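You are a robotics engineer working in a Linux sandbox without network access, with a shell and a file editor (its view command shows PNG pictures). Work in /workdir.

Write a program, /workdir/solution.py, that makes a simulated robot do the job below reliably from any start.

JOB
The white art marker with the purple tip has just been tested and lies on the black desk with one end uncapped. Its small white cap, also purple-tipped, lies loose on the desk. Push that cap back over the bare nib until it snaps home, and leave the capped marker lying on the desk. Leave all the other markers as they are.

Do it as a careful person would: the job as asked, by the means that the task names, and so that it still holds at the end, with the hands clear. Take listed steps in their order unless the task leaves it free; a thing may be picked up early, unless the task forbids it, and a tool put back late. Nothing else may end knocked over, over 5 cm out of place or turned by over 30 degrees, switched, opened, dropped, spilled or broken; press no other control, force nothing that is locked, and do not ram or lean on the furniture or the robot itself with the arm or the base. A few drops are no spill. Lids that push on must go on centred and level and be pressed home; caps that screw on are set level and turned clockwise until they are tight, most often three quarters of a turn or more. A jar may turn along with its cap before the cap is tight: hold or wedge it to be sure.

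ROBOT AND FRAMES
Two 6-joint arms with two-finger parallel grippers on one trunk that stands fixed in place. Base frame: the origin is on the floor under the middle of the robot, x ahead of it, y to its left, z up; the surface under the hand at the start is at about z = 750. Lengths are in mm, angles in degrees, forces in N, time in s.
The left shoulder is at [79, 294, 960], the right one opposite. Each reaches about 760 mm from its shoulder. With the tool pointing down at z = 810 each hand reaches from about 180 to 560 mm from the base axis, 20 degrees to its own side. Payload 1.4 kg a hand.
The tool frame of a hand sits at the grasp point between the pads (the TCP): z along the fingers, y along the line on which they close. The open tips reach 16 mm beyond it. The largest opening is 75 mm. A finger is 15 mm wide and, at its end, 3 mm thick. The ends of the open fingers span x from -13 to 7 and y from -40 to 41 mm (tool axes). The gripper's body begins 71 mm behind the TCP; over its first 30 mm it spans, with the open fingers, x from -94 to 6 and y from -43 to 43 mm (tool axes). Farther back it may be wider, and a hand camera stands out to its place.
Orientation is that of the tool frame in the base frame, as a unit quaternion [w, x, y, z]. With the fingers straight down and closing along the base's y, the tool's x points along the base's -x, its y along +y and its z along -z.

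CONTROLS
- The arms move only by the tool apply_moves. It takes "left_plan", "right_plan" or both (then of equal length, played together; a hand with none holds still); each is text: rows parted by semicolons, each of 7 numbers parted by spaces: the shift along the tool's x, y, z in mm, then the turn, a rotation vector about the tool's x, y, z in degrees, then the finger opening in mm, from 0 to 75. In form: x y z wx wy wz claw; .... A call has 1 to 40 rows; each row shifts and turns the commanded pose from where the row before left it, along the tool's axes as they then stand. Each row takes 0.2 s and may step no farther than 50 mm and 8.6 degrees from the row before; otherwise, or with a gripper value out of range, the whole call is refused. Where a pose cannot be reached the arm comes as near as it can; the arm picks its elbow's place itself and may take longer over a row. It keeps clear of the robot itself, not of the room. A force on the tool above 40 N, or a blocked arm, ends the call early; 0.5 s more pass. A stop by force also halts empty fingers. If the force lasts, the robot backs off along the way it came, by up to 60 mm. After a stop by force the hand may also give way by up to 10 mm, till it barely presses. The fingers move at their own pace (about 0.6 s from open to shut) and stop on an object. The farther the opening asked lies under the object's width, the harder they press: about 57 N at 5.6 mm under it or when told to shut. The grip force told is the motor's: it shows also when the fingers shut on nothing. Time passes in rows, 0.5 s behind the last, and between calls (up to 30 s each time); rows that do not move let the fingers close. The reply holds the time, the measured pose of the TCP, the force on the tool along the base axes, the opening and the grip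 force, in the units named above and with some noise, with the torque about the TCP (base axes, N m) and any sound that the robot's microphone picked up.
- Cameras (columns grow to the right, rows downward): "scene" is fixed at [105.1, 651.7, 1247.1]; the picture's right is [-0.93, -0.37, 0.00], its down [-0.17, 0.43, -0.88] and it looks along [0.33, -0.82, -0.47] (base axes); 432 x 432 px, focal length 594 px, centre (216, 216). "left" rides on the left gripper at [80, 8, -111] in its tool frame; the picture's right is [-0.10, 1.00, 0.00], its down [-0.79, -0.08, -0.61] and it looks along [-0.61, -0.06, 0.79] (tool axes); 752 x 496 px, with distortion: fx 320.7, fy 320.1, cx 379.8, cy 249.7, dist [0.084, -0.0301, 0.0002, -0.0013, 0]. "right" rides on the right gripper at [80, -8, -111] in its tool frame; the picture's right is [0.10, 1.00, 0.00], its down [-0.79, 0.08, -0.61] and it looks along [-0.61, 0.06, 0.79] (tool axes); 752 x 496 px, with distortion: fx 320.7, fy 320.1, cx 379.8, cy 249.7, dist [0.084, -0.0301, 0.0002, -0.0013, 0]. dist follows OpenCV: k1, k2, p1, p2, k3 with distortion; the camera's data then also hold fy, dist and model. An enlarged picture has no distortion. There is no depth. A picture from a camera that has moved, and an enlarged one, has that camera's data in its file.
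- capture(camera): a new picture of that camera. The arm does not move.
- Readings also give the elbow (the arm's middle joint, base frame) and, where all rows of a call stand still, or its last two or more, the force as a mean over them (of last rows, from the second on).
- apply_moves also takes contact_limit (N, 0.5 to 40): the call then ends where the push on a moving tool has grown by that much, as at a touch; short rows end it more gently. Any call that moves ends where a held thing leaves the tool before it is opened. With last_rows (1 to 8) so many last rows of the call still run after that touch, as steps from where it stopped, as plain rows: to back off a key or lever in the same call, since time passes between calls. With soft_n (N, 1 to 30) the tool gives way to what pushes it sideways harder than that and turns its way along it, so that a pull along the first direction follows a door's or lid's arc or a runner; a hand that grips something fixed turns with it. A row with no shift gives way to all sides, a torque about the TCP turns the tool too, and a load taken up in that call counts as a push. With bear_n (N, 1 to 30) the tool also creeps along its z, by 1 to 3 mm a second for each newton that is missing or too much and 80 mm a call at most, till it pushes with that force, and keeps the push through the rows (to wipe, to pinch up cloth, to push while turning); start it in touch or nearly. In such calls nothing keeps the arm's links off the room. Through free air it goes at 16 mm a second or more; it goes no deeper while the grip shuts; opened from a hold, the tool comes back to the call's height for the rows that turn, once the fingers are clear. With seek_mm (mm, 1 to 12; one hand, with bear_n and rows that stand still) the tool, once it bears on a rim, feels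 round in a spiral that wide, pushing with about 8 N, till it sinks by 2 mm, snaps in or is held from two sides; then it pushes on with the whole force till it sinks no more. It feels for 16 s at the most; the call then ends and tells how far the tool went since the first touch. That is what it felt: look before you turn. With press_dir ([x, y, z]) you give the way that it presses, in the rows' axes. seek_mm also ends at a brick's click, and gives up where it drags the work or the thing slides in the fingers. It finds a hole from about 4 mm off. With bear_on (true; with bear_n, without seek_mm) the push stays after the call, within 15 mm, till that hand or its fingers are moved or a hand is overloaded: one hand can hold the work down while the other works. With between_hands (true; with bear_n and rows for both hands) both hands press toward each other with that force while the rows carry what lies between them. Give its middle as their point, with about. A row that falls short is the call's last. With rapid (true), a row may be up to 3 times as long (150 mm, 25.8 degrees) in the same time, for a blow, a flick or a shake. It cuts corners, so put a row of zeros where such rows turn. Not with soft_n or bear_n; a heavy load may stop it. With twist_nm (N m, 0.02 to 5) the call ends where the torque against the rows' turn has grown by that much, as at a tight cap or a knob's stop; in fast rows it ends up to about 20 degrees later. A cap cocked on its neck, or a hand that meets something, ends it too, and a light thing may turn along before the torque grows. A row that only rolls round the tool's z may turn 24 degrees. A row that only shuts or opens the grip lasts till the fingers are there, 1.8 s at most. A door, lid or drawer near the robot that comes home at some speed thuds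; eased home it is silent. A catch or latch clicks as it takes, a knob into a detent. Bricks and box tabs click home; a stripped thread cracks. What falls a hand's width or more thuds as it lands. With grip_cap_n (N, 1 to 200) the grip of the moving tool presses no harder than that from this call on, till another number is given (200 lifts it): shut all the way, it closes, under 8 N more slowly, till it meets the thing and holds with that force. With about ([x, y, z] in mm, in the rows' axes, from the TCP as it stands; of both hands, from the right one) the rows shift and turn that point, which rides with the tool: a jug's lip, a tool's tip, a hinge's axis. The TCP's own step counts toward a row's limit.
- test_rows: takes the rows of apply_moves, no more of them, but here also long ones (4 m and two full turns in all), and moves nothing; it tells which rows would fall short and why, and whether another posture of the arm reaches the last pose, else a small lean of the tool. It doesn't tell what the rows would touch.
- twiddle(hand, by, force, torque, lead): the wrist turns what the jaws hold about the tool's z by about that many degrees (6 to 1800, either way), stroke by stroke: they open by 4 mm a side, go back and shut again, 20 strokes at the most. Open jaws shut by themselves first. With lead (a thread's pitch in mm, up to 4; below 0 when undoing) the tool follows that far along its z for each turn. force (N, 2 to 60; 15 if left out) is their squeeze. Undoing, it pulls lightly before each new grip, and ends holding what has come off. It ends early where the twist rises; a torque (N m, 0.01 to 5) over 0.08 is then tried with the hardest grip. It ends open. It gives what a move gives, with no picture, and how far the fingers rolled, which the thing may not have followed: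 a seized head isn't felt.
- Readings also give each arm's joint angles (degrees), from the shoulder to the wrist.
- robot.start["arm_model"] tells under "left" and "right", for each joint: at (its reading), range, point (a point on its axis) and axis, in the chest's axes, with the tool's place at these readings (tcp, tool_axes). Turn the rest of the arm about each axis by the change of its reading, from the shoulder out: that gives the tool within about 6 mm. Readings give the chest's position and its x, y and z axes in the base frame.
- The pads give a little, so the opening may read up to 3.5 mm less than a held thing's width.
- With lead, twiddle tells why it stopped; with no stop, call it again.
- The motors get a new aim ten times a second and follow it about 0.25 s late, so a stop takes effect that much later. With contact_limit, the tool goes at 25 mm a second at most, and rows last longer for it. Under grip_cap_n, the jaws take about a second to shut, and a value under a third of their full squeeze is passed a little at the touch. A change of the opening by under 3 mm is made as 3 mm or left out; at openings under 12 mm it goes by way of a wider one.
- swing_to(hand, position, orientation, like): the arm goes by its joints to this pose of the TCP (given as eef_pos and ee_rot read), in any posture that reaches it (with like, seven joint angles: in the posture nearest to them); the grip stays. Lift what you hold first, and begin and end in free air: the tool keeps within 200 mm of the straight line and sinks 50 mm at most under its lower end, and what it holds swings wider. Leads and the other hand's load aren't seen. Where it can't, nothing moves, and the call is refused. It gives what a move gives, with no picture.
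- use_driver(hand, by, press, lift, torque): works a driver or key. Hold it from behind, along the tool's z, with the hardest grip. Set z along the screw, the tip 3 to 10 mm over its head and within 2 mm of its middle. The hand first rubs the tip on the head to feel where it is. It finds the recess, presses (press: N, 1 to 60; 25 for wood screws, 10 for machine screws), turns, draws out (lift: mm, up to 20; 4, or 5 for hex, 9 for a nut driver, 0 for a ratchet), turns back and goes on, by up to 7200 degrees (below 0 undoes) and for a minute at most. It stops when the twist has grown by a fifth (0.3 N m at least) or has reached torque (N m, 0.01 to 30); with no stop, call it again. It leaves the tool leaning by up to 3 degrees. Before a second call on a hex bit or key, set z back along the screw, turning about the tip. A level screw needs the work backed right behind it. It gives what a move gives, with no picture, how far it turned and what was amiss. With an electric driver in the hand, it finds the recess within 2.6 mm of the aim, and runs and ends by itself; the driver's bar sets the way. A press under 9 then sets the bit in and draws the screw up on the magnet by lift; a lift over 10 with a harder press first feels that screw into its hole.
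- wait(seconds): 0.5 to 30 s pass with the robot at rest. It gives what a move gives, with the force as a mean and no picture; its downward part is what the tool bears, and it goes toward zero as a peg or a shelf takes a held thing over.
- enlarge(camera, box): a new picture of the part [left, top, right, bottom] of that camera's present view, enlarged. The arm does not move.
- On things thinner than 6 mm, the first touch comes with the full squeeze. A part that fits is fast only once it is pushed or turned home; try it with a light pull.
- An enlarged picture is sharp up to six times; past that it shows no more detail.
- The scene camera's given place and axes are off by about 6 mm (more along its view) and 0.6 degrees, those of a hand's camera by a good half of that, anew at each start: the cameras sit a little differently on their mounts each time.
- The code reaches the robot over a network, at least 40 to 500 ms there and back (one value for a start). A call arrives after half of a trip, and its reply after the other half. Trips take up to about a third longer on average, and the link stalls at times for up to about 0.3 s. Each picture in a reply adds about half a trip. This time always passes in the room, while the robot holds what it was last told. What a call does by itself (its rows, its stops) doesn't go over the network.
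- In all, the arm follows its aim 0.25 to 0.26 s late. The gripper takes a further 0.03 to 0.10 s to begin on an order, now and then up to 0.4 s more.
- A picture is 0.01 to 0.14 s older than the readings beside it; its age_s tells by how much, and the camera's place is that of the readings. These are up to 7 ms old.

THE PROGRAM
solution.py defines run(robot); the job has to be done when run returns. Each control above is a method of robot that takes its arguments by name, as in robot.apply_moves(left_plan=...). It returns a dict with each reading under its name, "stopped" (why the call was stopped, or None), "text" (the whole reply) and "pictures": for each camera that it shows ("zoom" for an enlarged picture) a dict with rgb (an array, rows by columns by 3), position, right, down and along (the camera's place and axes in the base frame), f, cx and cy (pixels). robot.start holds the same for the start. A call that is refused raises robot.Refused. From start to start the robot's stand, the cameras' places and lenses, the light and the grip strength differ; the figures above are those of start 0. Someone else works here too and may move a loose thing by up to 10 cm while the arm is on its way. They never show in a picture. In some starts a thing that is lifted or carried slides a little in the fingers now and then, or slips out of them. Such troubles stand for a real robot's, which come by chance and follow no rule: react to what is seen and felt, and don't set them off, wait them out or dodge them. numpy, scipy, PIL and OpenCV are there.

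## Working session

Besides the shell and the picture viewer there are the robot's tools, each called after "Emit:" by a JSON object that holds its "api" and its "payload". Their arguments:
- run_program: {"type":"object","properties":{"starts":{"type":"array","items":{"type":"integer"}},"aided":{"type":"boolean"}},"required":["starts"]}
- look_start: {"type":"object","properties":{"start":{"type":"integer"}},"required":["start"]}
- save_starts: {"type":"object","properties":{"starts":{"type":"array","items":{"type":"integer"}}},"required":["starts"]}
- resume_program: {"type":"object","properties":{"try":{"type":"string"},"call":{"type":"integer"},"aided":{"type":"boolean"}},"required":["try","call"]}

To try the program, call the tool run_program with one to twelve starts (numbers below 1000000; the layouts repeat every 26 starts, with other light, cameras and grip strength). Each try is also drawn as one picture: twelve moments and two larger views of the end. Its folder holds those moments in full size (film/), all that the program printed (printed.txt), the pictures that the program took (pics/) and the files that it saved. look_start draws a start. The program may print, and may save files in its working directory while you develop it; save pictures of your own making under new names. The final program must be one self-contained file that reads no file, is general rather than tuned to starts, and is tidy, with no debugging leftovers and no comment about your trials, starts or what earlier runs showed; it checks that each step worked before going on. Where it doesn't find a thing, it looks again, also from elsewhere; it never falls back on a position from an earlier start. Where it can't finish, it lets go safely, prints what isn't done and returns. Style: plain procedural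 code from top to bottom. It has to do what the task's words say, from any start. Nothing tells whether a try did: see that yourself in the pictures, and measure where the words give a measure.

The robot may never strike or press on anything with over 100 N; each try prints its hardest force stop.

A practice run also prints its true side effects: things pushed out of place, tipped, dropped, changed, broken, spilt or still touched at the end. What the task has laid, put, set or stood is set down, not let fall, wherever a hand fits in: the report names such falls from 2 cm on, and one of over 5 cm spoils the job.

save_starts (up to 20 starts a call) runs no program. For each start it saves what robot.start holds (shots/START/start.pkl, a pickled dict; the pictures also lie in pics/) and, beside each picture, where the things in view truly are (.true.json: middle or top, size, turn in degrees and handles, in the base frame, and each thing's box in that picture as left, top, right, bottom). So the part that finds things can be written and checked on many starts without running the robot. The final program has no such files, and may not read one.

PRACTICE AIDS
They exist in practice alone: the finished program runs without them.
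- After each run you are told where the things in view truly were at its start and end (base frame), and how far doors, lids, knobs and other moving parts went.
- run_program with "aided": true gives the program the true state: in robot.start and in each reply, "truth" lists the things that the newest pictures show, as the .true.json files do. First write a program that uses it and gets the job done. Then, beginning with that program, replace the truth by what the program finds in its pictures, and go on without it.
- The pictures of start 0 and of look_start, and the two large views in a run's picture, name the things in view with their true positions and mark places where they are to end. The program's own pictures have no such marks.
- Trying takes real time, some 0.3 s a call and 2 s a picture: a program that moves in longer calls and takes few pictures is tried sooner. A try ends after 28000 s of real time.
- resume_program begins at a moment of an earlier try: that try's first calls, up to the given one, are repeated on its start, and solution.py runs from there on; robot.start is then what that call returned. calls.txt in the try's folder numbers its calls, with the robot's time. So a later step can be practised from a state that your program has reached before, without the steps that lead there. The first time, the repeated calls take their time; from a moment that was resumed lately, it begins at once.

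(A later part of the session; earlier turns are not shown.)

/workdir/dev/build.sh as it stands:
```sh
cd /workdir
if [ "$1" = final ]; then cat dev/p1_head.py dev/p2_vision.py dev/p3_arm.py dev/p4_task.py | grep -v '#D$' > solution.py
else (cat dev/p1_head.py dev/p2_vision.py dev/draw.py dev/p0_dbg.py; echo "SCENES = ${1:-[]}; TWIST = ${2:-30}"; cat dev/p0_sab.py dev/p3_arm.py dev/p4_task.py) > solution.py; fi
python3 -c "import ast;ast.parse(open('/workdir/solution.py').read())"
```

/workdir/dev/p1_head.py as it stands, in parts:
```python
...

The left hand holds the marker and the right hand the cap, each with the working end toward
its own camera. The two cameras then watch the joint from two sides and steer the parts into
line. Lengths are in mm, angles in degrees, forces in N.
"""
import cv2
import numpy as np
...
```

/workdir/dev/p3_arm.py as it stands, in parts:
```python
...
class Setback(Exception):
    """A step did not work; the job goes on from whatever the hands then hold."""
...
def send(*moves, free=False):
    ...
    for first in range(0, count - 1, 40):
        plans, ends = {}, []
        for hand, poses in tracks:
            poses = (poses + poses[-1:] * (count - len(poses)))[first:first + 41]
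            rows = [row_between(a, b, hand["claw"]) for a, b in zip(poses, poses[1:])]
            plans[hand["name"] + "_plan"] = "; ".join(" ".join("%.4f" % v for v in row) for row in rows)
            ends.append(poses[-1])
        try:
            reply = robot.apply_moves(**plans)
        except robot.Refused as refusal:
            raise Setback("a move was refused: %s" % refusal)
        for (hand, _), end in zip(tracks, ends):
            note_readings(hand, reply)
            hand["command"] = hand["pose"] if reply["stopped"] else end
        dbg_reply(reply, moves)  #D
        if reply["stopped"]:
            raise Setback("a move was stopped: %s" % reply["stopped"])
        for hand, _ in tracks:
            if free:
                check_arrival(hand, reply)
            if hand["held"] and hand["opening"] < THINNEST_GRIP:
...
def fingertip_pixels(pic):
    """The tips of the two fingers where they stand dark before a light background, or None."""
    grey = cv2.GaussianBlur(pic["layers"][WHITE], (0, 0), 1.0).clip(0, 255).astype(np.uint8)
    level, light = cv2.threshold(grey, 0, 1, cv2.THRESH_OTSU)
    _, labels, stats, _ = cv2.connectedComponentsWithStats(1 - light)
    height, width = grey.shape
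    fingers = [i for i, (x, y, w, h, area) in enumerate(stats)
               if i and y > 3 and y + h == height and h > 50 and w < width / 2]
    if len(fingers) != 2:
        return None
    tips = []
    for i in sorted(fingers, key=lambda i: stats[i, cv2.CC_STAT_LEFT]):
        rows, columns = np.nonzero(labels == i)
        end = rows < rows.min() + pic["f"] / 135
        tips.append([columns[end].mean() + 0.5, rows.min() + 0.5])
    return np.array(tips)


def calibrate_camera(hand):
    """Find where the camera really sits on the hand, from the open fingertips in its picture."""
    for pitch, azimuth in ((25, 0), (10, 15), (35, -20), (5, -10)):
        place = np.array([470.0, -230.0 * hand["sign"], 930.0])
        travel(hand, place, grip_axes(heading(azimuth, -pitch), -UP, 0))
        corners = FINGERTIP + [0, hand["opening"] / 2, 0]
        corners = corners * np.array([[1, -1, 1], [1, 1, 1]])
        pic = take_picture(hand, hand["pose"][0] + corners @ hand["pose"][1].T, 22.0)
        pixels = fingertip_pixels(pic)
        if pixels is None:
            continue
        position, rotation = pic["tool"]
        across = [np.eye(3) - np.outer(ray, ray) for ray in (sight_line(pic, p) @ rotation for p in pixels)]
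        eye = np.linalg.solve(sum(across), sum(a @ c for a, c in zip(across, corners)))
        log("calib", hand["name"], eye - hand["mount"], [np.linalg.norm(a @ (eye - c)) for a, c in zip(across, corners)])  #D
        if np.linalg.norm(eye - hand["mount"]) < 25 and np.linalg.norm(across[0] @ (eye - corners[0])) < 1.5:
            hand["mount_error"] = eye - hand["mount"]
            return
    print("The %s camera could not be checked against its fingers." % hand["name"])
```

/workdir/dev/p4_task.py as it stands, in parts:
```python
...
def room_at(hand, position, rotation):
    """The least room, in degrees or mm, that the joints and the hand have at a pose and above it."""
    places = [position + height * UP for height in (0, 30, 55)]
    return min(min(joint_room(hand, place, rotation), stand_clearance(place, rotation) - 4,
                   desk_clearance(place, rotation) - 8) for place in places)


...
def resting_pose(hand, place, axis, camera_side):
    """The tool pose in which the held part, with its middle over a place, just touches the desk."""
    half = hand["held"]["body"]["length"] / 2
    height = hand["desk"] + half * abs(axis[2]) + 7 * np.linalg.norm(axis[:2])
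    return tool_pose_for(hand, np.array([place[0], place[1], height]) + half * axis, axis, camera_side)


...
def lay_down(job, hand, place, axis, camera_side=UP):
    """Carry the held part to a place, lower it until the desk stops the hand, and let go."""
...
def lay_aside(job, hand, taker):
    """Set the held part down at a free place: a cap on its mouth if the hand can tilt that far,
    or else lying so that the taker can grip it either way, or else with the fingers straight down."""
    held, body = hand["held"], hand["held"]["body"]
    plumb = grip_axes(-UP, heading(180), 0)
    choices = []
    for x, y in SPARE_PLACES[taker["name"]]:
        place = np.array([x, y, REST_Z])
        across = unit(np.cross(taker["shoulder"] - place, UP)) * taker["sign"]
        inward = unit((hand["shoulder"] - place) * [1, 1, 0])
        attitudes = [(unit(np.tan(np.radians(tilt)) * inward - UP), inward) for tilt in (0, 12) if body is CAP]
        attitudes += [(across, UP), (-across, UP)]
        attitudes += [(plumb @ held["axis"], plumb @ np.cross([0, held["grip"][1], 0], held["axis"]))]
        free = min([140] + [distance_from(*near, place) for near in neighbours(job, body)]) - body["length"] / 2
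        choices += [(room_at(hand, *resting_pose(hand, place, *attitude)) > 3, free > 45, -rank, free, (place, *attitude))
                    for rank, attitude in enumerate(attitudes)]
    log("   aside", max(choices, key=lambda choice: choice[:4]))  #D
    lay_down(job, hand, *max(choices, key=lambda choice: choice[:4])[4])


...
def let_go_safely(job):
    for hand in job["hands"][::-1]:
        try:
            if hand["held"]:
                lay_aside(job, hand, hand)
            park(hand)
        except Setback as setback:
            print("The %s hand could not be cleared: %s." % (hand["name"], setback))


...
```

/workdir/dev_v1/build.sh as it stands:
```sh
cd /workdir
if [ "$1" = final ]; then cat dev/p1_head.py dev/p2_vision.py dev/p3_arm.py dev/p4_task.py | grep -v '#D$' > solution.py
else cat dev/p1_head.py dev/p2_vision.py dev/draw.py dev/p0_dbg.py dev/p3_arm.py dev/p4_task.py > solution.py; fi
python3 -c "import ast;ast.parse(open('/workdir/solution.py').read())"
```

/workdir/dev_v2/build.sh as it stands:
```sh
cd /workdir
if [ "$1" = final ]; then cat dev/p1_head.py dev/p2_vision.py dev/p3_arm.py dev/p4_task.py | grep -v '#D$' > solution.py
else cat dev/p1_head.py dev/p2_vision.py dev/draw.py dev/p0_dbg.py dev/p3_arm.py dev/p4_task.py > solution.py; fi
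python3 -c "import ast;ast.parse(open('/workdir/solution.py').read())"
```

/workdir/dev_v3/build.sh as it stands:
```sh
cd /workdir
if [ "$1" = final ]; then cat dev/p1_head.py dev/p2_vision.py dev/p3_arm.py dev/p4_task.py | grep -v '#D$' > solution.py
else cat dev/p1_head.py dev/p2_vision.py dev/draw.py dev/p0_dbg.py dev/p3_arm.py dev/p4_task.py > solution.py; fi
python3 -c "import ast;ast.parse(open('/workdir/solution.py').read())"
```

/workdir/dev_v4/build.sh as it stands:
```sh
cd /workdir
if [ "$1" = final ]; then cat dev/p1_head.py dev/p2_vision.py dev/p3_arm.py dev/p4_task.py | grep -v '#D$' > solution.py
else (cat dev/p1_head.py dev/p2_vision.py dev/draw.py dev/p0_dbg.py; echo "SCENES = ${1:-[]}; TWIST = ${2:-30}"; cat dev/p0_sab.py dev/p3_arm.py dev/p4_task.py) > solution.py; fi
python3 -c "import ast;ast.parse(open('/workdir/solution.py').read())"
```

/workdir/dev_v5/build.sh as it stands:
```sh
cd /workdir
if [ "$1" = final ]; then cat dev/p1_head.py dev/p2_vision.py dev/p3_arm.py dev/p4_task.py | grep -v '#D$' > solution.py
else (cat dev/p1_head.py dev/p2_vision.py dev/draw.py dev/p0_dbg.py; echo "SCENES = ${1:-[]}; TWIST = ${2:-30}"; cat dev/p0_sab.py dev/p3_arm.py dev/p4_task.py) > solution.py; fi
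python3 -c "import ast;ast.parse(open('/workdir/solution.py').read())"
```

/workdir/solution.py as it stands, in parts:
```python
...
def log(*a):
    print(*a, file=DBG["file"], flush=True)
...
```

```bash
cd /workdir; bash dev/build.sh '[("marker",),("cap",),("marker","cap"),("lying",)]' 180
```

```text
(no output)
```

Emit:
{"api": "run_program", "payload": {"starts": [47,48,49,50,51,52,53], "aided": true}}

```text
start 47: the program ran to its end; ended at 213 s after 127 calls; force stops 0; side effects: none; picture: runs/017_start47/film.png
truly, at the start (base frame, mm): purple-tipped art marker middle [400.0, 80.0, 757.0], turned -90.0 degrees; chisel end cap middle [340.0, 80.0, 757.0], turned 90.0 degrees; fine end cap middle [380.0, -40.0, 765.0], turned -90.0 degrees; spare paper sheet middle [575.0, -201.0, 750.0], its own corners [[473.0, -50.0, 750.0], [468.0, -347.0, 750.0], [678.0, -351.0, 750.0], [683.0, -54.0, 750.0]], 100% lying open; paper sheet middle [578.0, -198.0, 750.0], its own corners [[473.0, -50.0, 750.0], [473.0, -347.0, 752.0], [683.0, -346.0, 752.0], [683.0, -49.0, 750.0]], 100% lying open; chisel end cap middle [701.0, -168.0, 757.0], turned 92.0 degrees; chisel end cap middle [701.0, -152.0, 757.0], turned 92.0 degrees; chisel end cap middle [701.0, -136.0, 757.0], turned 93.0 degrees; chisel end cap middle [701.0, -200.0, 757.0], turned 92.0 degrees; chisel end cap middle [700.0, -120.0, 757.0], turned 94.0 degrees; chisel end cap middle [704.0, -184.0, 757.0], turned 92.0 degrees; chisel end cap middle [700.0, -104.0, 757.0], turned 94.0 degrees; chisel end cap middle [702.0, -216.0, 757.0], turned 92.0 degrees; chisel end cap middle [702.0, -232.0, 757.0], turned 91.0 degrees; chisel end cap middle [700.0, -88.0,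 757.0], turned 94.0 degrees; chisel end cap middle [701.0, -248.0, 757.0], turned 91.0 degrees
truly, at the end (base frame, mm): purple-tipped art marker middle [399.0, 81.0, 757.0], turned -90.0 degrees; chisel end cap middle [339.0, 81.0, 757.0], turned 90.0 degrees; fine end cap middle [459.0, 80.0, 757.0], turned -90.0 degrees; spare paper sheet middle [575.0, -201.0, 750.0], its own corners [[473.0, -50.0, 750.0], [468.0, -347.0, 750.0], [678.0, -351.0, 750.0], [683.0, -54.0, 750.0]], 100% lying open; paper sheet middle [578.0, -198.0, 750.0], its own corners [[473.0, -50.0, 750.0], [473.0, -347.0, 752.0], [683.0, -346.0, 752.0], [683.0, -49.0, 750.0]], 100% lying open; front pen pot middle [580.0, -478.0, 807.0], turned -55.0 degrees; small whiteboard middle [595.0, 512.0, 754.0], turned -87.0 degrees; back pen pot middle [677.0, -458.0, 807.0], turned -70.0 degrees; navy-capped Dolmiska whiteboard marker middle [678.0, -473.0, 816.0], turned -90.0 degrees; chisel end cap middle [700.0, -296.0, 757.0], turned 91.0 degrees; chisel end cap middle [700.0, -280.0, 757.0], turned 91.0 degrees; chisel end cap middle [700.0, -264.0, 757.0], turned 91.0 degrees; marker cap middle [703.0, -481.0, 868.0], turned -90.0 degrees; red-capped Inkwold pocket-clip whiteboard marker middle [749.0, -329.0, 758.0], turned -89.0 degrees; blue-capped Inkwold pocket-clip whiteboard marker middle [754.0, -311.0, 758.0], turned -89.0 degrees; black-capped Inkwold pocket-clip whiteboard marker middle [754.0, -346.0, 758.0], turned -89.0 degrees
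t=13 TEST SCENE ('lying',)
t=42 TEST cap to [405.02  45.16 787.93] (array([0.95, 0.3 , 0.  ]), array([0., 0., 1.]))
t=53 Trying again: the right hand did not get where it was sent.
The cap is home and the marker lies on the desk.

start 48: the program ran to its end; ended at 230 s after 145 calls; force stops 0; side effects: none; picture: runs/017_start48/film.png
truly, at the start (base frame, mm): purple-tipped art marker middle [350.0, 80.0, 757.0], turned -90.0 degrees; fine end cap middle [330.0, -40.0, 765.0], turned -90.0 degrees; chisel end cap middle [290.0, 80.0, 757.0], turned 90.0 degrees; spare paper sheet middle [525.0, -200.0, 750.0], its own corners [[423.0, -50.0, 750.0], [418.0, -347.0, 750.0], [628.0, -351.0, 750.0], [633.0, -54.0, 750.0]], 100% lying open; paper sheet middle [528.0, -198.0, 750.0], its own corners [[423.0, -50.0, 750.0], [424.0, -347.0, 752.0], [633.0, -346.0, 752.0], [633.0, -49.0, 750.0]], 100% lying open; chisel end cap middle [650.0, -88.0, 757.0], turned 94.0 degrees; chisel end cap middle [650.0, -104.0, 757.0], turned 94.0 degrees; chisel end cap middle [650.0, -120.0, 757.0], turned 94.0 degrees; chisel end cap middle [649.0, -56.0, 757.0], turned 94.0 degrees; chisel end cap middle [651.0, -136.0, 757.0], turned 93.0 degrees; chisel end cap middle [651.0, -152.0, 757.0], turned 92.0 degrees; chisel end cap middle [651.0, -168.0, 757.0], turned 92.0 degrees; chisel end cap middle [654.0, -184.0, 757.0], turned 92.0 degrees; chisel end cap middle [651.0, -200.0, 757.0], turned 92.0 degrees; chisel end cap middle [653.0, -216.0, 757.0], turned 92.0 degrees; chisel end cap middle [650.0, -264.0, 757.0], turned 91.0 degrees
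truly, at the end (base frame, mm): purple-tipped art marker middle [351.0, 78.0, 757.0], turned -90.0 degrees; spare paper sheet middle [525.0, -200.0, 750.0], its own corners [[423.0, -50.0, 750.0], [418.0, -347.0, 750.0], [628.0, -351.0, 750.0], [633.0, -54.0, 750.0]], 100% lying open; paper sheet middle [528.0, -198.0, 750.0], its own corners [[423.0, -50.0, 750.0], [424.0, -347.0, 752.0], [633.0, -346.0, 752.0], [633.0, -49.0, 750.0]], 100% lying open; front pen pot middle [530.0, -478.0, 807.0], turned -55.0 degrees; chisel end cap middle [291.0, 78.0, 757.0], turned 90.0 degrees; fine end cap middle [412.0, 78.0, 757.0], turned -90.0 degrees; small whiteboard middle [545.0, 512.0, 754.0], turned -87.0 degrees; back pen pot middle [628.0, -457.0, 807.0], turned -70.0 degrees; navy-capped Dolmiska whiteboard marker middle [628.0, -473.0, 816.0], turned -90.0 degrees; chisel end cap middle [650.0, -296.0, 757.0], turned 91.0 degrees; chisel end cap middle [650.0, -280.0, 757.0], turned 91.0 degrees; chisel end cap middle [650.0, -264.0, 757.0], turned 91.0 degrees; chisel end cap middle [651.0, -248.0, 757.0], turned 91.0 degrees; chisel end cap middle [652.0, -232.0, 757.0], turned 91.0 degrees; marker cap middle [653.0, -481.0, 868.0], turned -90.0 degrees; red-capped Inkwold pocket-clip whiteboard marker middle [699.0, -328.0, 758.0], turned -89.0 degrees
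t=14 TEST SCENE ('cap',)
t=44 TEST cap to [365.8    7.88 781.66] (array([-0., -0., -1.]), array([ 0.05, -1.  ,  0.  ]))
The cap is home and the marker lies on the desk.

start 49: the program ran to its end; ended at 242 s after 162 calls; force stops 0; side effects: art purple was pushed out of place; picture: runs/017_start49/film.png
truly, at the start (base frame, mm): purple-tipped art marker middle [350.0, 80.0, 757.0], turned -90.0 degrees; fine end cap middle [330.0, -40.0, 765.0], turned -90.0 degrees; chisel end cap middle [290.0, 80.0, 757.0], turned 90.0 degrees; spare paper sheet middle [525.0, -201.0, 750.0], its own corners [[423.0, -50.0, 750.0], [418.0, -347.0, 750.0], [628.0, -351.0, 750.0], [633.0, -54.0, 750.0]], 100% lying open; paper sheet middle [528.0, -198.0, 750.0], its own corners [[423.0, -50.0, 750.0], [423.0, -347.0, 752.0], [633.0, -346.0, 752.0], [633.0, -49.0, 750.0]], 100% lying open
truly, at the end (base frame, mm): purple-tipped art marker middle [341.0, -16.0, 757.0], turned -117.0 degrees; spare paper sheet middle [525.0, -201.0, 750.0], its own corners [[423.0, -50.0, 750.0], [418.0, -347.0, 750.0], [628.0, -351.0, 750.0], [633.0, -54.0, 750.0]], 100% lying open; paper sheet middle [528.0, -198.0, 750.0], its own corners [[423.0, -50.0, 750.0], [423.0, -347.0, 752.0], [633.0, -346.0, 752.0], [633.0, -49.0, 750.0]], 100% lying open; front pen pot middle [530.0, -478.0, 807.0], turned -55.0 degrees; fine end cap middle [395.0, -43.0, 757.0], turned -117.0 degrees; small whiteboard middle [545.0, 512.0, 754.0], turned -87.0 degrees; back pen pot middle [627.0, -458.0, 807.0], turned -70.0 degrees; chisel end cap middle [650.0, -296.0, 757.0], turned 91.0 degrees; navy-capped Dolmiska whiteboard marker middle [628.0, -473.0, 816.0],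 turned -90.0 degrees; chisel end cap middle [650.0, -280.0, 757.0], turned 91.0 degrees; chisel end cap middle [288.0, 11.0, 757.0], turned 63.0 degrees; chisel end cap middle [650.0, -264.0, 757.0], turned 91.0 degrees; chisel end cap middle [651.0, -248.0, 757.0], turned 91.0 degrees; chisel end cap middle [652.0, -232.0, 757.0], turned 91.0 degrees; chisel end cap middle [652.0, -216.0, 757.0], turned 92.0 degrees; chisel end cap middle [651.0, -200.0, 757.0], turned 92.0 degrees
t=16 TEST SCENE ('marker',)
t=44 TEST marker to [347.32   7.27 743.87] [ 0.86 -0.51  0.  ]
The cap is home and the marker lies on the desk.

start 50: the program ran to its end; ended at 221 s after 108 calls; force stops 0; side effects: art purple was pushed out of place; picture: runs/017_start50/film.png
truly, at the start (base frame, mm): purple-tipped art marker middle [350.0, 80.0, 757.0], turned -90.0 degrees; fine end cap middle [330.0, -40.0, 765.0], turned -90.0 degrees; chisel end cap middle [290.0, 80.0, 757.0], turned 90.0 degrees; spare paper sheet middle [525.0, -201.0, 750.0], its own corners [[423.0, -50.0, 750.0], [418.0, -347.0, 750.0], [628.0, -351.0, 750.0], [633.0, -54.0, 750.0]], 100% lying open; paper sheet middle [528.0, -198.0, 750.0], its own corners [[423.0, -50.0, 750.0], [423.0, -347.0, 752.0], [633.0, -346.0, 752.0], [633.0, -49.0, 750.0]], 100% lying open; chisel end cap middle [651.0, -152.0, 757.0], turned 92.0 degrees; chisel end cap middle [651.0, -136.0, 757.0], turned 93.0 degrees; chisel end cap middle [651.0, -168.0, 757.0], turned 92.0 degrees; chisel end cap middle [650.0, -120.0, 757.0], turned 94.0 degrees; chisel end cap middle [650.0, -104.0, 757.0], turned 94.0 degrees; chisel end cap middle [651.0, -200.0, 757.0], turned 92.0 degrees; chisel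 end cap middle [654.0, -184.0, 757.0], turned 92.0 degrees; chisel end cap middle [650.0, -88.0, 757.0], turned 94.0 degrees; chisel end cap middle [652.0, -216.0, 757.0], turned 92.0 degrees; chisel end cap middle [652.0, -232.0, 757.0], turned 91.0 degrees; chisel end cap middle [649.0, -56.0, 757.0], turned 94.0 degrees
truly, at the end (base frame, mm): purple-tipped art marker middle [302.0, 129.0, 757.0], turned -41.0 degrees; fine end cap middle [341.0, 175.0, 757.0], turned -41.0 degrees; spare paper sheet middle [525.0, -201.0, 750.0], its own corners [[423.0, -50.0, 750.0], [418.0, -347.0, 750.0], [628.0, -351.0, 750.0], [633.0, -54.0, 750.0]], 100% lying open; paper sheet middle [528.0, -198.0, 750.0], its own corners [[423.0, -50.0, 750.0], [423.0, -347.0, 752.0], [633.0, -346.0, 752.0], [633.0, -49.0, 750.0]], 100% lying open; front pen pot middle [530.0, -478.0, 807.0], turned -55.0 degrees; chisel end cap middle [262.0, 84.0, 757.0], turned 139.0 degrees; small whiteboard middle [545.0, 512.0, 754.0], turned -87.0 degrees; back pen pot middle [627.0, -458.0, 807.0], turned -70.0 degrees; chisel end cap middle [650.0, -296.0, 757.0], turned 91.0 degrees; chisel end cap middle [650.0, -280.0, 757.0], turned 91.0 degrees; chisel end cap middle [650.0, -264.0, 757.0], turned 91.0 degrees; chisel end cap middle [651.0, -248.0, 757.0], turned 91.0 degrees; chisel end cap middle [652.0, -232.0, 757.0], turned 91.0 degrees; chisel end cap middle [652.0, -216.0, 757.0], turned 92.0 degrees; chisel end cap middle [651.0, -200.0, 757.0], turned 92.0 degrees; marker cap middle [653.0, -481.0, 868.0], turned -90.0 degrees
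t=14 TEST SCENE ('marker',)
t=44 TEST marker to [296.25 117.96 757.74] [0.64 0.77 0.  ]
The cap is home and the marker lies on the desk.

start 51: the program ran to its end; ended at 254 s after 151 calls; force stops 0; side effects: none; picture: runs/017_start51/film.png
truly, at the start (base frame, mm): purple-tipped art marker middle [350.0, 80.0, 757.0], turned -90.0 degrees; fine end cap middle [330.0, -40.0, 765.0], turned -90.0 degrees; chisel end cap middle [290.0, 80.0, 757.0], turned 90.0 degrees; spare paper sheet middle [525.0, -201.0, 750.0], its own corners [[423.0, -50.0, 750.0], [418.0, -347.0, 750.0], [628.0, -351.0, 750.0], [633.0, -54.0, 750.0]], 100% lying open; paper sheet middle [528.0, -198.0, 750.0], its own corners [[423.0, -50.0, 750.0], [423.0, -347.0, 752.0], [633.0, -346.0, 752.0], [633.0, -49.0, 750.0]], 100% lying open; chisel end cap middle [650.0, -88.0, 757.0], turned 94.0 degrees; chisel end cap middle [650.0, -104.0, 757.0], turned 94.0 degrees; chisel end cap middle [650.0, -120.0, 757.0], turned 94.0 degrees; chisel end cap middle [649.0, -56.0, 757.0], turned 94.0 degrees; chisel end cap middle [651.0, -136.0, 757.0], turned 93.0 degrees; chisel end cap middle [651.0, -152.0, 757.0], turned 92.0 degrees; chisel end cap middle [651.0, -168.0, 757.0], turned 92.0 degrees; chisel end cap middle [654.0, -184.0, 757.0], turned 92.0 degrees; chisel end cap middle [651.0, -200.0, 757.0], turned 92.0 degrees; chisel end cap middle [650.0, -280.0, 757.0], turned 91.0 degrees; navy-capped Dolmiska whiteboard marker middle [698.0, -35.0, 758.0], turned -86.0 degrees
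truly, at the end (base frame, mm): purple-tipped art marker middle [350.0, 80.0, 757.0], turned -90.0 degrees; spare paper sheet middle [525.0, -201.0, 750.0], its own corners [[423.0, -50.0, 750.0], [418.0, -347.0, 750.0], [628.0, -351.0, 750.0], [633.0, -54.0, 750.0]], 100% lying open; paper sheet middle [528.0, -198.0, 750.0], its own corners [[423.0, -50.0, 750.0], [423.0, -347.0, 752.0], [633.0, -346.0, 752.0], [633.0, -49.0, 750.0]], 100% lying open; front pen pot middle [530.0, -478.0, 807.0], turned -55.0 degrees; fine end cap middle [411.0, 80.0, 757.0], turned -90.0 degrees; chisel end cap middle [290.0, 80.0, 757.0], turned 90.0 degrees; small whiteboard middle [545.0, 512.0, 754.0], turned -87.0 degrees; back pen pot middle [627.0, -458.0, 807.0], turned -70.0 degrees; chisel end cap middle [650.0, -296.0, 757.0], turned 91.0 degrees; navy-capped Dolmiska whiteboard marker middle [628.0, -473.0, 816.0], turned -90.0 degrees; chisel end cap middle [650.0, -280.0, 757.0], turned 91.0 degrees; chisel end cap middle [650.0, -264.0, 757.0], turned 91.0 degrees; chisel end cap middle [651.0, -248.0, 757.0], turned 91.0 degrees; chisel end cap middle [652.0, -232.0, 757.0], turned 91.0 degrees; chisel end cap middle [652.0, -216.0, 757.0], turned 92.0 degrees; chisel end cap middle [651.0, -200.0, 757.0], turned 92.0 degrees
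t=14 TEST SCENE ('cap',)
t=47 TEST cap to [405.62 -12.74 775.12] (array([-0., -0., -1.]), array([-0.94, -0.35,  0.  ]))
The cap is home and the marker lies on the desk.

start 52: the program ran to its end; ended at 262 s after 152 calls; force stops 0; side effects: none; picture: runs/017_start52/film.png
truly, at the start (base frame, mm): purple-tipped art marker middle [350.0, 130.0, 757.0], turned -90.0 degrees; fine end cap middle [330.0, 10.0, 765.0], turned -90.0 degrees; chisel end cap middle [290.0, 130.0, 757.0], turned 90.0 degrees; spare paper sheet middle [525.0, -151.0, 750.0], its own corners [[423.0, 0.0, 750.0], [418.0, -297.0, 750.0], [628.0, -301.0, 750.0], [633.0, -4.0, 750.0]], 100% lying open; paper sheet middle [528.0, -148.0, 750.0], its own corners [[423.0, 0.0, 750.0], [423.0, -297.0, 752.0], [633.0, -296.0, 752.0], [633.0, 1.0, 750.0]], 100% lying open; chisel end cap middle [650.0, -70.0, 757.0], turned 94.0 degrees; chisel end cap middle [651.0, -86.0, 757.0], turned 93.0 degrees; chisel end cap middle [651.0, -102.0, 757.0], turned 92.0 degrees; chisel end cap middle [650.0, -54.0, 757.0], turned 94.0 degrees; chisel end cap middle [650.0, -38.0, 757.0], turned 94.0 degrees; chisel end cap middle [651.0, -118.0, 757.0], turned 92.0 degrees; chisel end cap middle [649.0, -6.0, 757.0], turned 94.0 degrees; chisel end cap middle [654.0, -134.0, 757.0], turned 92.0 degrees; chisel end cap middle [651.0, -150.0, 757.0], turned 92.0 degrees; chisel end cap middle [653.0, -166.0, 757.0], turned 92.0 degrees; chisel end cap middle [652.0, -182.0, 757.0], turned 91.0 degrees
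truly, at the end (base frame, mm): purple-tipped art marker middle [349.0, 130.0, 757.0], turned -91.0 degrees; fine end cap middle [409.0, 129.0, 757.0], turned -91.0 degrees; chisel end cap middle [289.0, 131.0, 757.0], turned 89.0 degrees; front pen pot middle [530.0, -428.0, 807.0], turned -55.0 degrees; spare paper sheet middle [525.0, -151.0, 750.0], its own corners [[423.0, 0.0, 750.0], [418.0, -297.0, 750.0], [628.0, -301.0, 750.0], [633.0, -4.0, 750.0]], 100% lying open; paper sheet middle [528.0, -148.0, 750.0], its own corners [[423.0, 0.0, 750.0], [423.0, -297.0, 752.0], [633.0, -296.0, 752.0], [633.0, 1.0, 750.0]], 100% lying open; back pen pot middle [627.0, -408.0, 807.0], turned -70.0 degrees; chisel end cap middle [650.0, -246.0, 757.0], turned 91.0 degrees; chisel end cap middle [650.0, -230.0, 757.0], turned 91.0 degrees; small whiteboard middle [545.0, 562.0, 754.0], turned -87.0 degrees; red-capped Inkwold pocket-clip whiteboard marker middle [699.0, -279.0, 758.0], turned -89.0 degrees; black-capped Inkwold pocket-clip whiteboard marker middle [704.0, -296.0, 758.0], turned -89.0 degrees; blue-capped Inkwold pocket-clip whiteboard marker middle [704.0, -261.0, 758.0], turned -89.0 degrees; chisel end cap middle [650.0, -70.0, 757.0], turned 94.0 degrees; board eraser middle [720.0, 460.0, 763.0], turned -80.0 degrees; chisel end cap middle [650.0, -54.0, 757.0], turned 94.0 degrees
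t=15 TEST SCENE ('cap',)
t=50 TEST cap to [364.43  -8.68 794.27] (array([-0., -0., -1.]), array([-0.33, -0.94,  0.  ]))
The cap is home and the marker lies on the desk.

start 53: the program ran to its end; ended at 202 s after 103 calls; force stops 0; side effects: art purple was pushed out of place; picture: runs/017_start53/film.png
truly, at the start (base frame, mm): purple-tipped art marker middle [400.0, 80.0, 757.0], turned -90.0 degrees; fine end cap middle [380.0, -40.0, 765.0], turned -90.0 degrees; chisel end cap middle [340.0, 80.0, 757.0], turned 90.0 degrees; spare paper sheet middle [575.0, -201.0, 750.0], its own corners [[473.0, -50.0, 750.0], [468.0, -347.0, 750.0], [678.0, -351.0, 750.0], [683.0, -54.0, 750.0]], 100% lying open; paper sheet middle [578.0, -198.0, 750.0], its own corners [[473.0, -50.0, 750.0], [473.0, -347.0, 752.0], [683.0, -346.0, 752.0], [683.0, -49.0, 750.0]], 100% lying open; chisel end cap middle [701.0, -136.0, 757.0], turned 93.0 degrees; chisel end cap middle [701.0, -152.0, 757.0], turned 92.0 degrees; chisel end cap middle [700.0, -120.0, 757.0], turned 94.0 degrees; chisel end cap middle [701.0, -168.0, 757.0], turned 92.0 degrees; chisel end cap middle [700.0, -104.0, 757.0], turned 94.0 degrees; chisel end cap middle [700.0, -88.0, 757.0], turned 94.0 degrees; chisel end cap middle [701.0, -200.0, 757.0], turned 92.0 degrees; chisel end cap middle [704.0, -184.0, 757.0], turned 92.0 degrees; chisel end cap middle [699.0, -56.0, 757.0], turned 94.0 degrees; chisel end cap middle [702.0, -216.0, 757.0], turned 92.0 degrees; chisel end cap middle [702.0, -232.0, 757.0], turned 91.0 degrees
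truly, at the end (base frame, mm): purple-tipped art marker middle [497.0, 73.0, 757.0], turned -50.0 degrees; spare paper sheet middle [575.0, -201.0, 750.0], its own corners [[473.0, -50.0, 750.0], [468.0, -347.0, 750.0], [678.0, -351.0, 750.0], [683.0, -54.0, 750.0]], 100% lying open; paper sheet middle [578.0, -198.0, 750.0], its own corners [[473.0, -50.0, 750.0], [473.0, -347.0, 752.0], [683.0, -346.0, 752.0], [683.0, -49.0, 750.0]], 100% lying open; front pen pot middle [580.0, -478.0, 807.0], turned -55.0 degrees; fine end cap middle [543.0, 112.0, 757.0], turned -50.0 degrees; chisel end cap middle [451.0, 34.0, 757.0], turned 130.0 degrees; small whiteboard middle [595.0, 512.0, 754.0], turned -87.0 degrees; back pen pot middle [677.0, -458.0, 807.0], turned -70.0 degrees; navy-capped Dolmiska whiteboard marker middle [678.0, -473.0, 816.0], turned -90.0 degrees; chisel end cap middle [700.0, -296.0, 757.0], turned 91.0 degrees; chisel end cap middle [700.0, -280.0, 757.0], turned 91.0 degrees; chisel end cap middle [700.0, -264.0, 757.0], turned 91.0 degrees; marker cap middle [703.0, -481.0, 868.0], turned -90.0 degrees; red-capped Inkwold pocket-clip whiteboard marker middle [749.0, -329.0, 758.0], turned -89.0 degrees; blue-capped Inkwold pocket-clip whiteboard marker middle [754.0, -311.0, 758.0], turned -89.0 degrees; black-capped Inkwold pocket-clip whiteboard marker middle [754.0, -346.0, 758.0], turned -89.0 degrees
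t=14 TEST SCENE ('marker',)
t=42 TEST marker to [489.87  75.78 753.69] [0.75 0.66 0.  ]
The cap is home and the marker lies on the desk.
```

```bash
cd /workdir; cp solution.py dev/good_017.py; bash dev/build.sh final; wc solution.py; awk 'length>120 {print FILENAME": "FNR": "length}' solution.py; python3 -m pyflakes solution.py 2>&1 | head; grep -nE "log\(|dbg|DBG|sabot|scramble|#D|open\(|truth|pickle" solution.py; python3 - <<'EOF'
import ast,re
src=open('/workdir/solution.py').read(); t=ast.parse(src)
names=set()
for n in t.body:
    if isinstance(n,(ast.FunctionDef,ast.ClassDef)): names.add(n.name)
    elif isinstance(n,ast.Assign):
        for x in ast.walk(n.targets[0]):
            if isinstance(x,ast.Name): names.add(x.id)
for k in sorted(names):
    if len(re.findall(r'\b'+k+r'\b',src))<2: print('unused',k)
for f in [n for n in ast.walk(t) if isinstance(n,ast.FunctionDef)]:
    st={x.id for x in ast.walk(f) if isinstance(x,ast.Name) and isinstance(x.ctx,ast.Store)}|{a.arg for a in f.args.args}
    ld={x.id for x in ast.walk(f) if isinstance(x,ast.Name) and isinstance(x.ctx,ast.Load)}
    if st-ld-{'_'}: print(f.name, st-ld-{'_'})
EOF
```

```text
 1165  7366 56125 solution.py
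solution.py: 874: 122
python3.13: No module named pyflakes
unused run
fingertip_pixels {'x', 'level', 'area'}
calibrate_camera {'position'}
```

```bash
cd /workdir; python3 - <<'EOF'
def sub(p, pairs):
    s=open(p).read()
    for a,b in pairs:
        assert s.count(a)==1,(p,a,s.count(a))
        s=s.replace(a,b)
    open(p,'w').write(s)
sub('dev/p3_arm.py',[
('''        try:
            reply = robot.apply_moves(**plans)
        except robot.Refused as refusal:
            raise Setback("a move was refused: %s" % refusal)
''','''        reply = robot.apply_moves(**plans)
'''),
('    level, light = cv2.threshold','    _, light = cv2.threshold'),
('for i, (x, y, w, h, area) in enumerate(stats)','for i, (_, y, w, h, _) in enumerate(stats)'),
('''        position, rotation = pic["tool"]
        across = [np.eye(3)''','''        rotation = pic["tool"][1]
        across = [np.eye(3)'''),
])
sub('dev/p4_task.py',[
('''        choices += [(room_at(hand, *resting_pose(hand, place, *attitude)) > 3, free > 45, -rank, free, (place, *attitude))
                    for rank, attitude in enumerate(attitudes)]
    log("   aside", max(choices, key=lambda choice: choice[:4]))  #D
    lay_down(job, hand, *max(choices, key=lambda choice: choice[:4])[4])
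''','''        for rank, attitude in enumerate(attitudes):
            reachable = room_at(hand, *resting_pose(hand, place, *attitude)) > 3
            choices.append(((reachable, free > 45, -rank, free), place, *attitude))
    log("   aside", max(choices, key=lambda choice: choice[0]))  #D
    lay_down(job, hand, *max(choices, key=lambda choice: choice[0])[1:])
'''),
('''        except Setback as setback:
            print("The %s hand could not be cleared''','''        except (Setback, hand["robot"].Refused) as setback:
            print("The %s hand could not be cleared'''),
('''        except Setback as setback:
            log("SETBACK", setback)  #D''','''        except (Setback, robot.Refused) as setback:
            log("SETBACK", setback)  #D'''),
])
sub('dev/p1_head.py',[
('''The left hand holds the marker and the right hand the cap, each with the working end toward
its own camera. The two cameras then watch the joint from two sides and steer the parts into
line. Lengths are in mm, angles in degrees, forces in N.
''','''The left hand holds the marker and the right hand the cap, each with the working end toward
its own camera. The two cameras watch the joint from two sides and steer the parts into line,
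the hands press until the snap is heard, and the marker is laid back where it was found.
Lengths are in mm, angles in degrees, forces in N.
''')])
EOF
bash dev/build.sh final; awk 'length>120 {print FILENAME": "FNR": "length}' solution.py; grep -n -B3 "^# -----" solution.py | grep -vE "^[0-9]+-$|^--$" | cut -c1-110; tail -c 200 solution.py
```

```text
43-RIM_ANGLES = np.radians(np.linspace(-54, 54, 7))
46:# ---------------------------------------------------------------- geometry
68-                rims=[rim for rim in body["rims"] if low <= rim[0] <= high])
71:# ---------------------------------------------------------------- pictures
327-    spots += [spot for spot in desk_spots(pic, grey > 1.5 * np.median(grey) + 30, 120, 900)
328-              if all(np.linalg.norm(spot - other) > 20 for other in spots)]
329-    return sorted(markers, key=lambda found: -found["support"]), spots
330:# ---------------------------------------------------------------- arms
540-    return np.c_[camera_side, np.cross(way, camera_side), way] @ turn([0, 1, 0], -lean)
543:# ---------------------------------------------------------------- hand cameras
608-    print("The %s camera could not be checked against its fingers." % hand["name"])
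611:# ---------------------------------------------------------------- finding the parts
700-    return found
703:# ---------------------------------------------------------------- picking up and laying down
895-    raise Setback("the %s could not be taken in a useful grip" % body["name"])
898:# ---------------------------------------------------------------- joining
1083-        raise Setback("the cap has come off again")
1086:# ---------------------------------------------------------------- the job
n the marker.")
    elif not in_place:
        print("Not done: the cap is home, but the marker is not back in its place.")
    else:
        print("The cap is home and the marker lies on the desk.")
```

```bash
cd /workdir; printf '\n\n' >> dev/p2_vision.py; bash dev/build.sh final; sed -n 326,334p solution.py; cp solution.py dev/final_018.py; md5sum solution.py
```

```text
    grey = pic["layers"][WHITE]
    spots += [spot for spot in desk_spots(pic, grey > 1.5 * np.median(grey) + 30, 120, 900)
              if all(np.linalg.norm(spot - other) > 20 for other in spots)]
    return sorted(markers, key=lambda found: -found["support"]), spots


# ---------------------------------------------------------------- arms

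JOINT_LOW = np.array([-148, -88, 2, -88, 2, -118.0])
b81290db6205d4b3e697e6ddd1652557  solution.py
```

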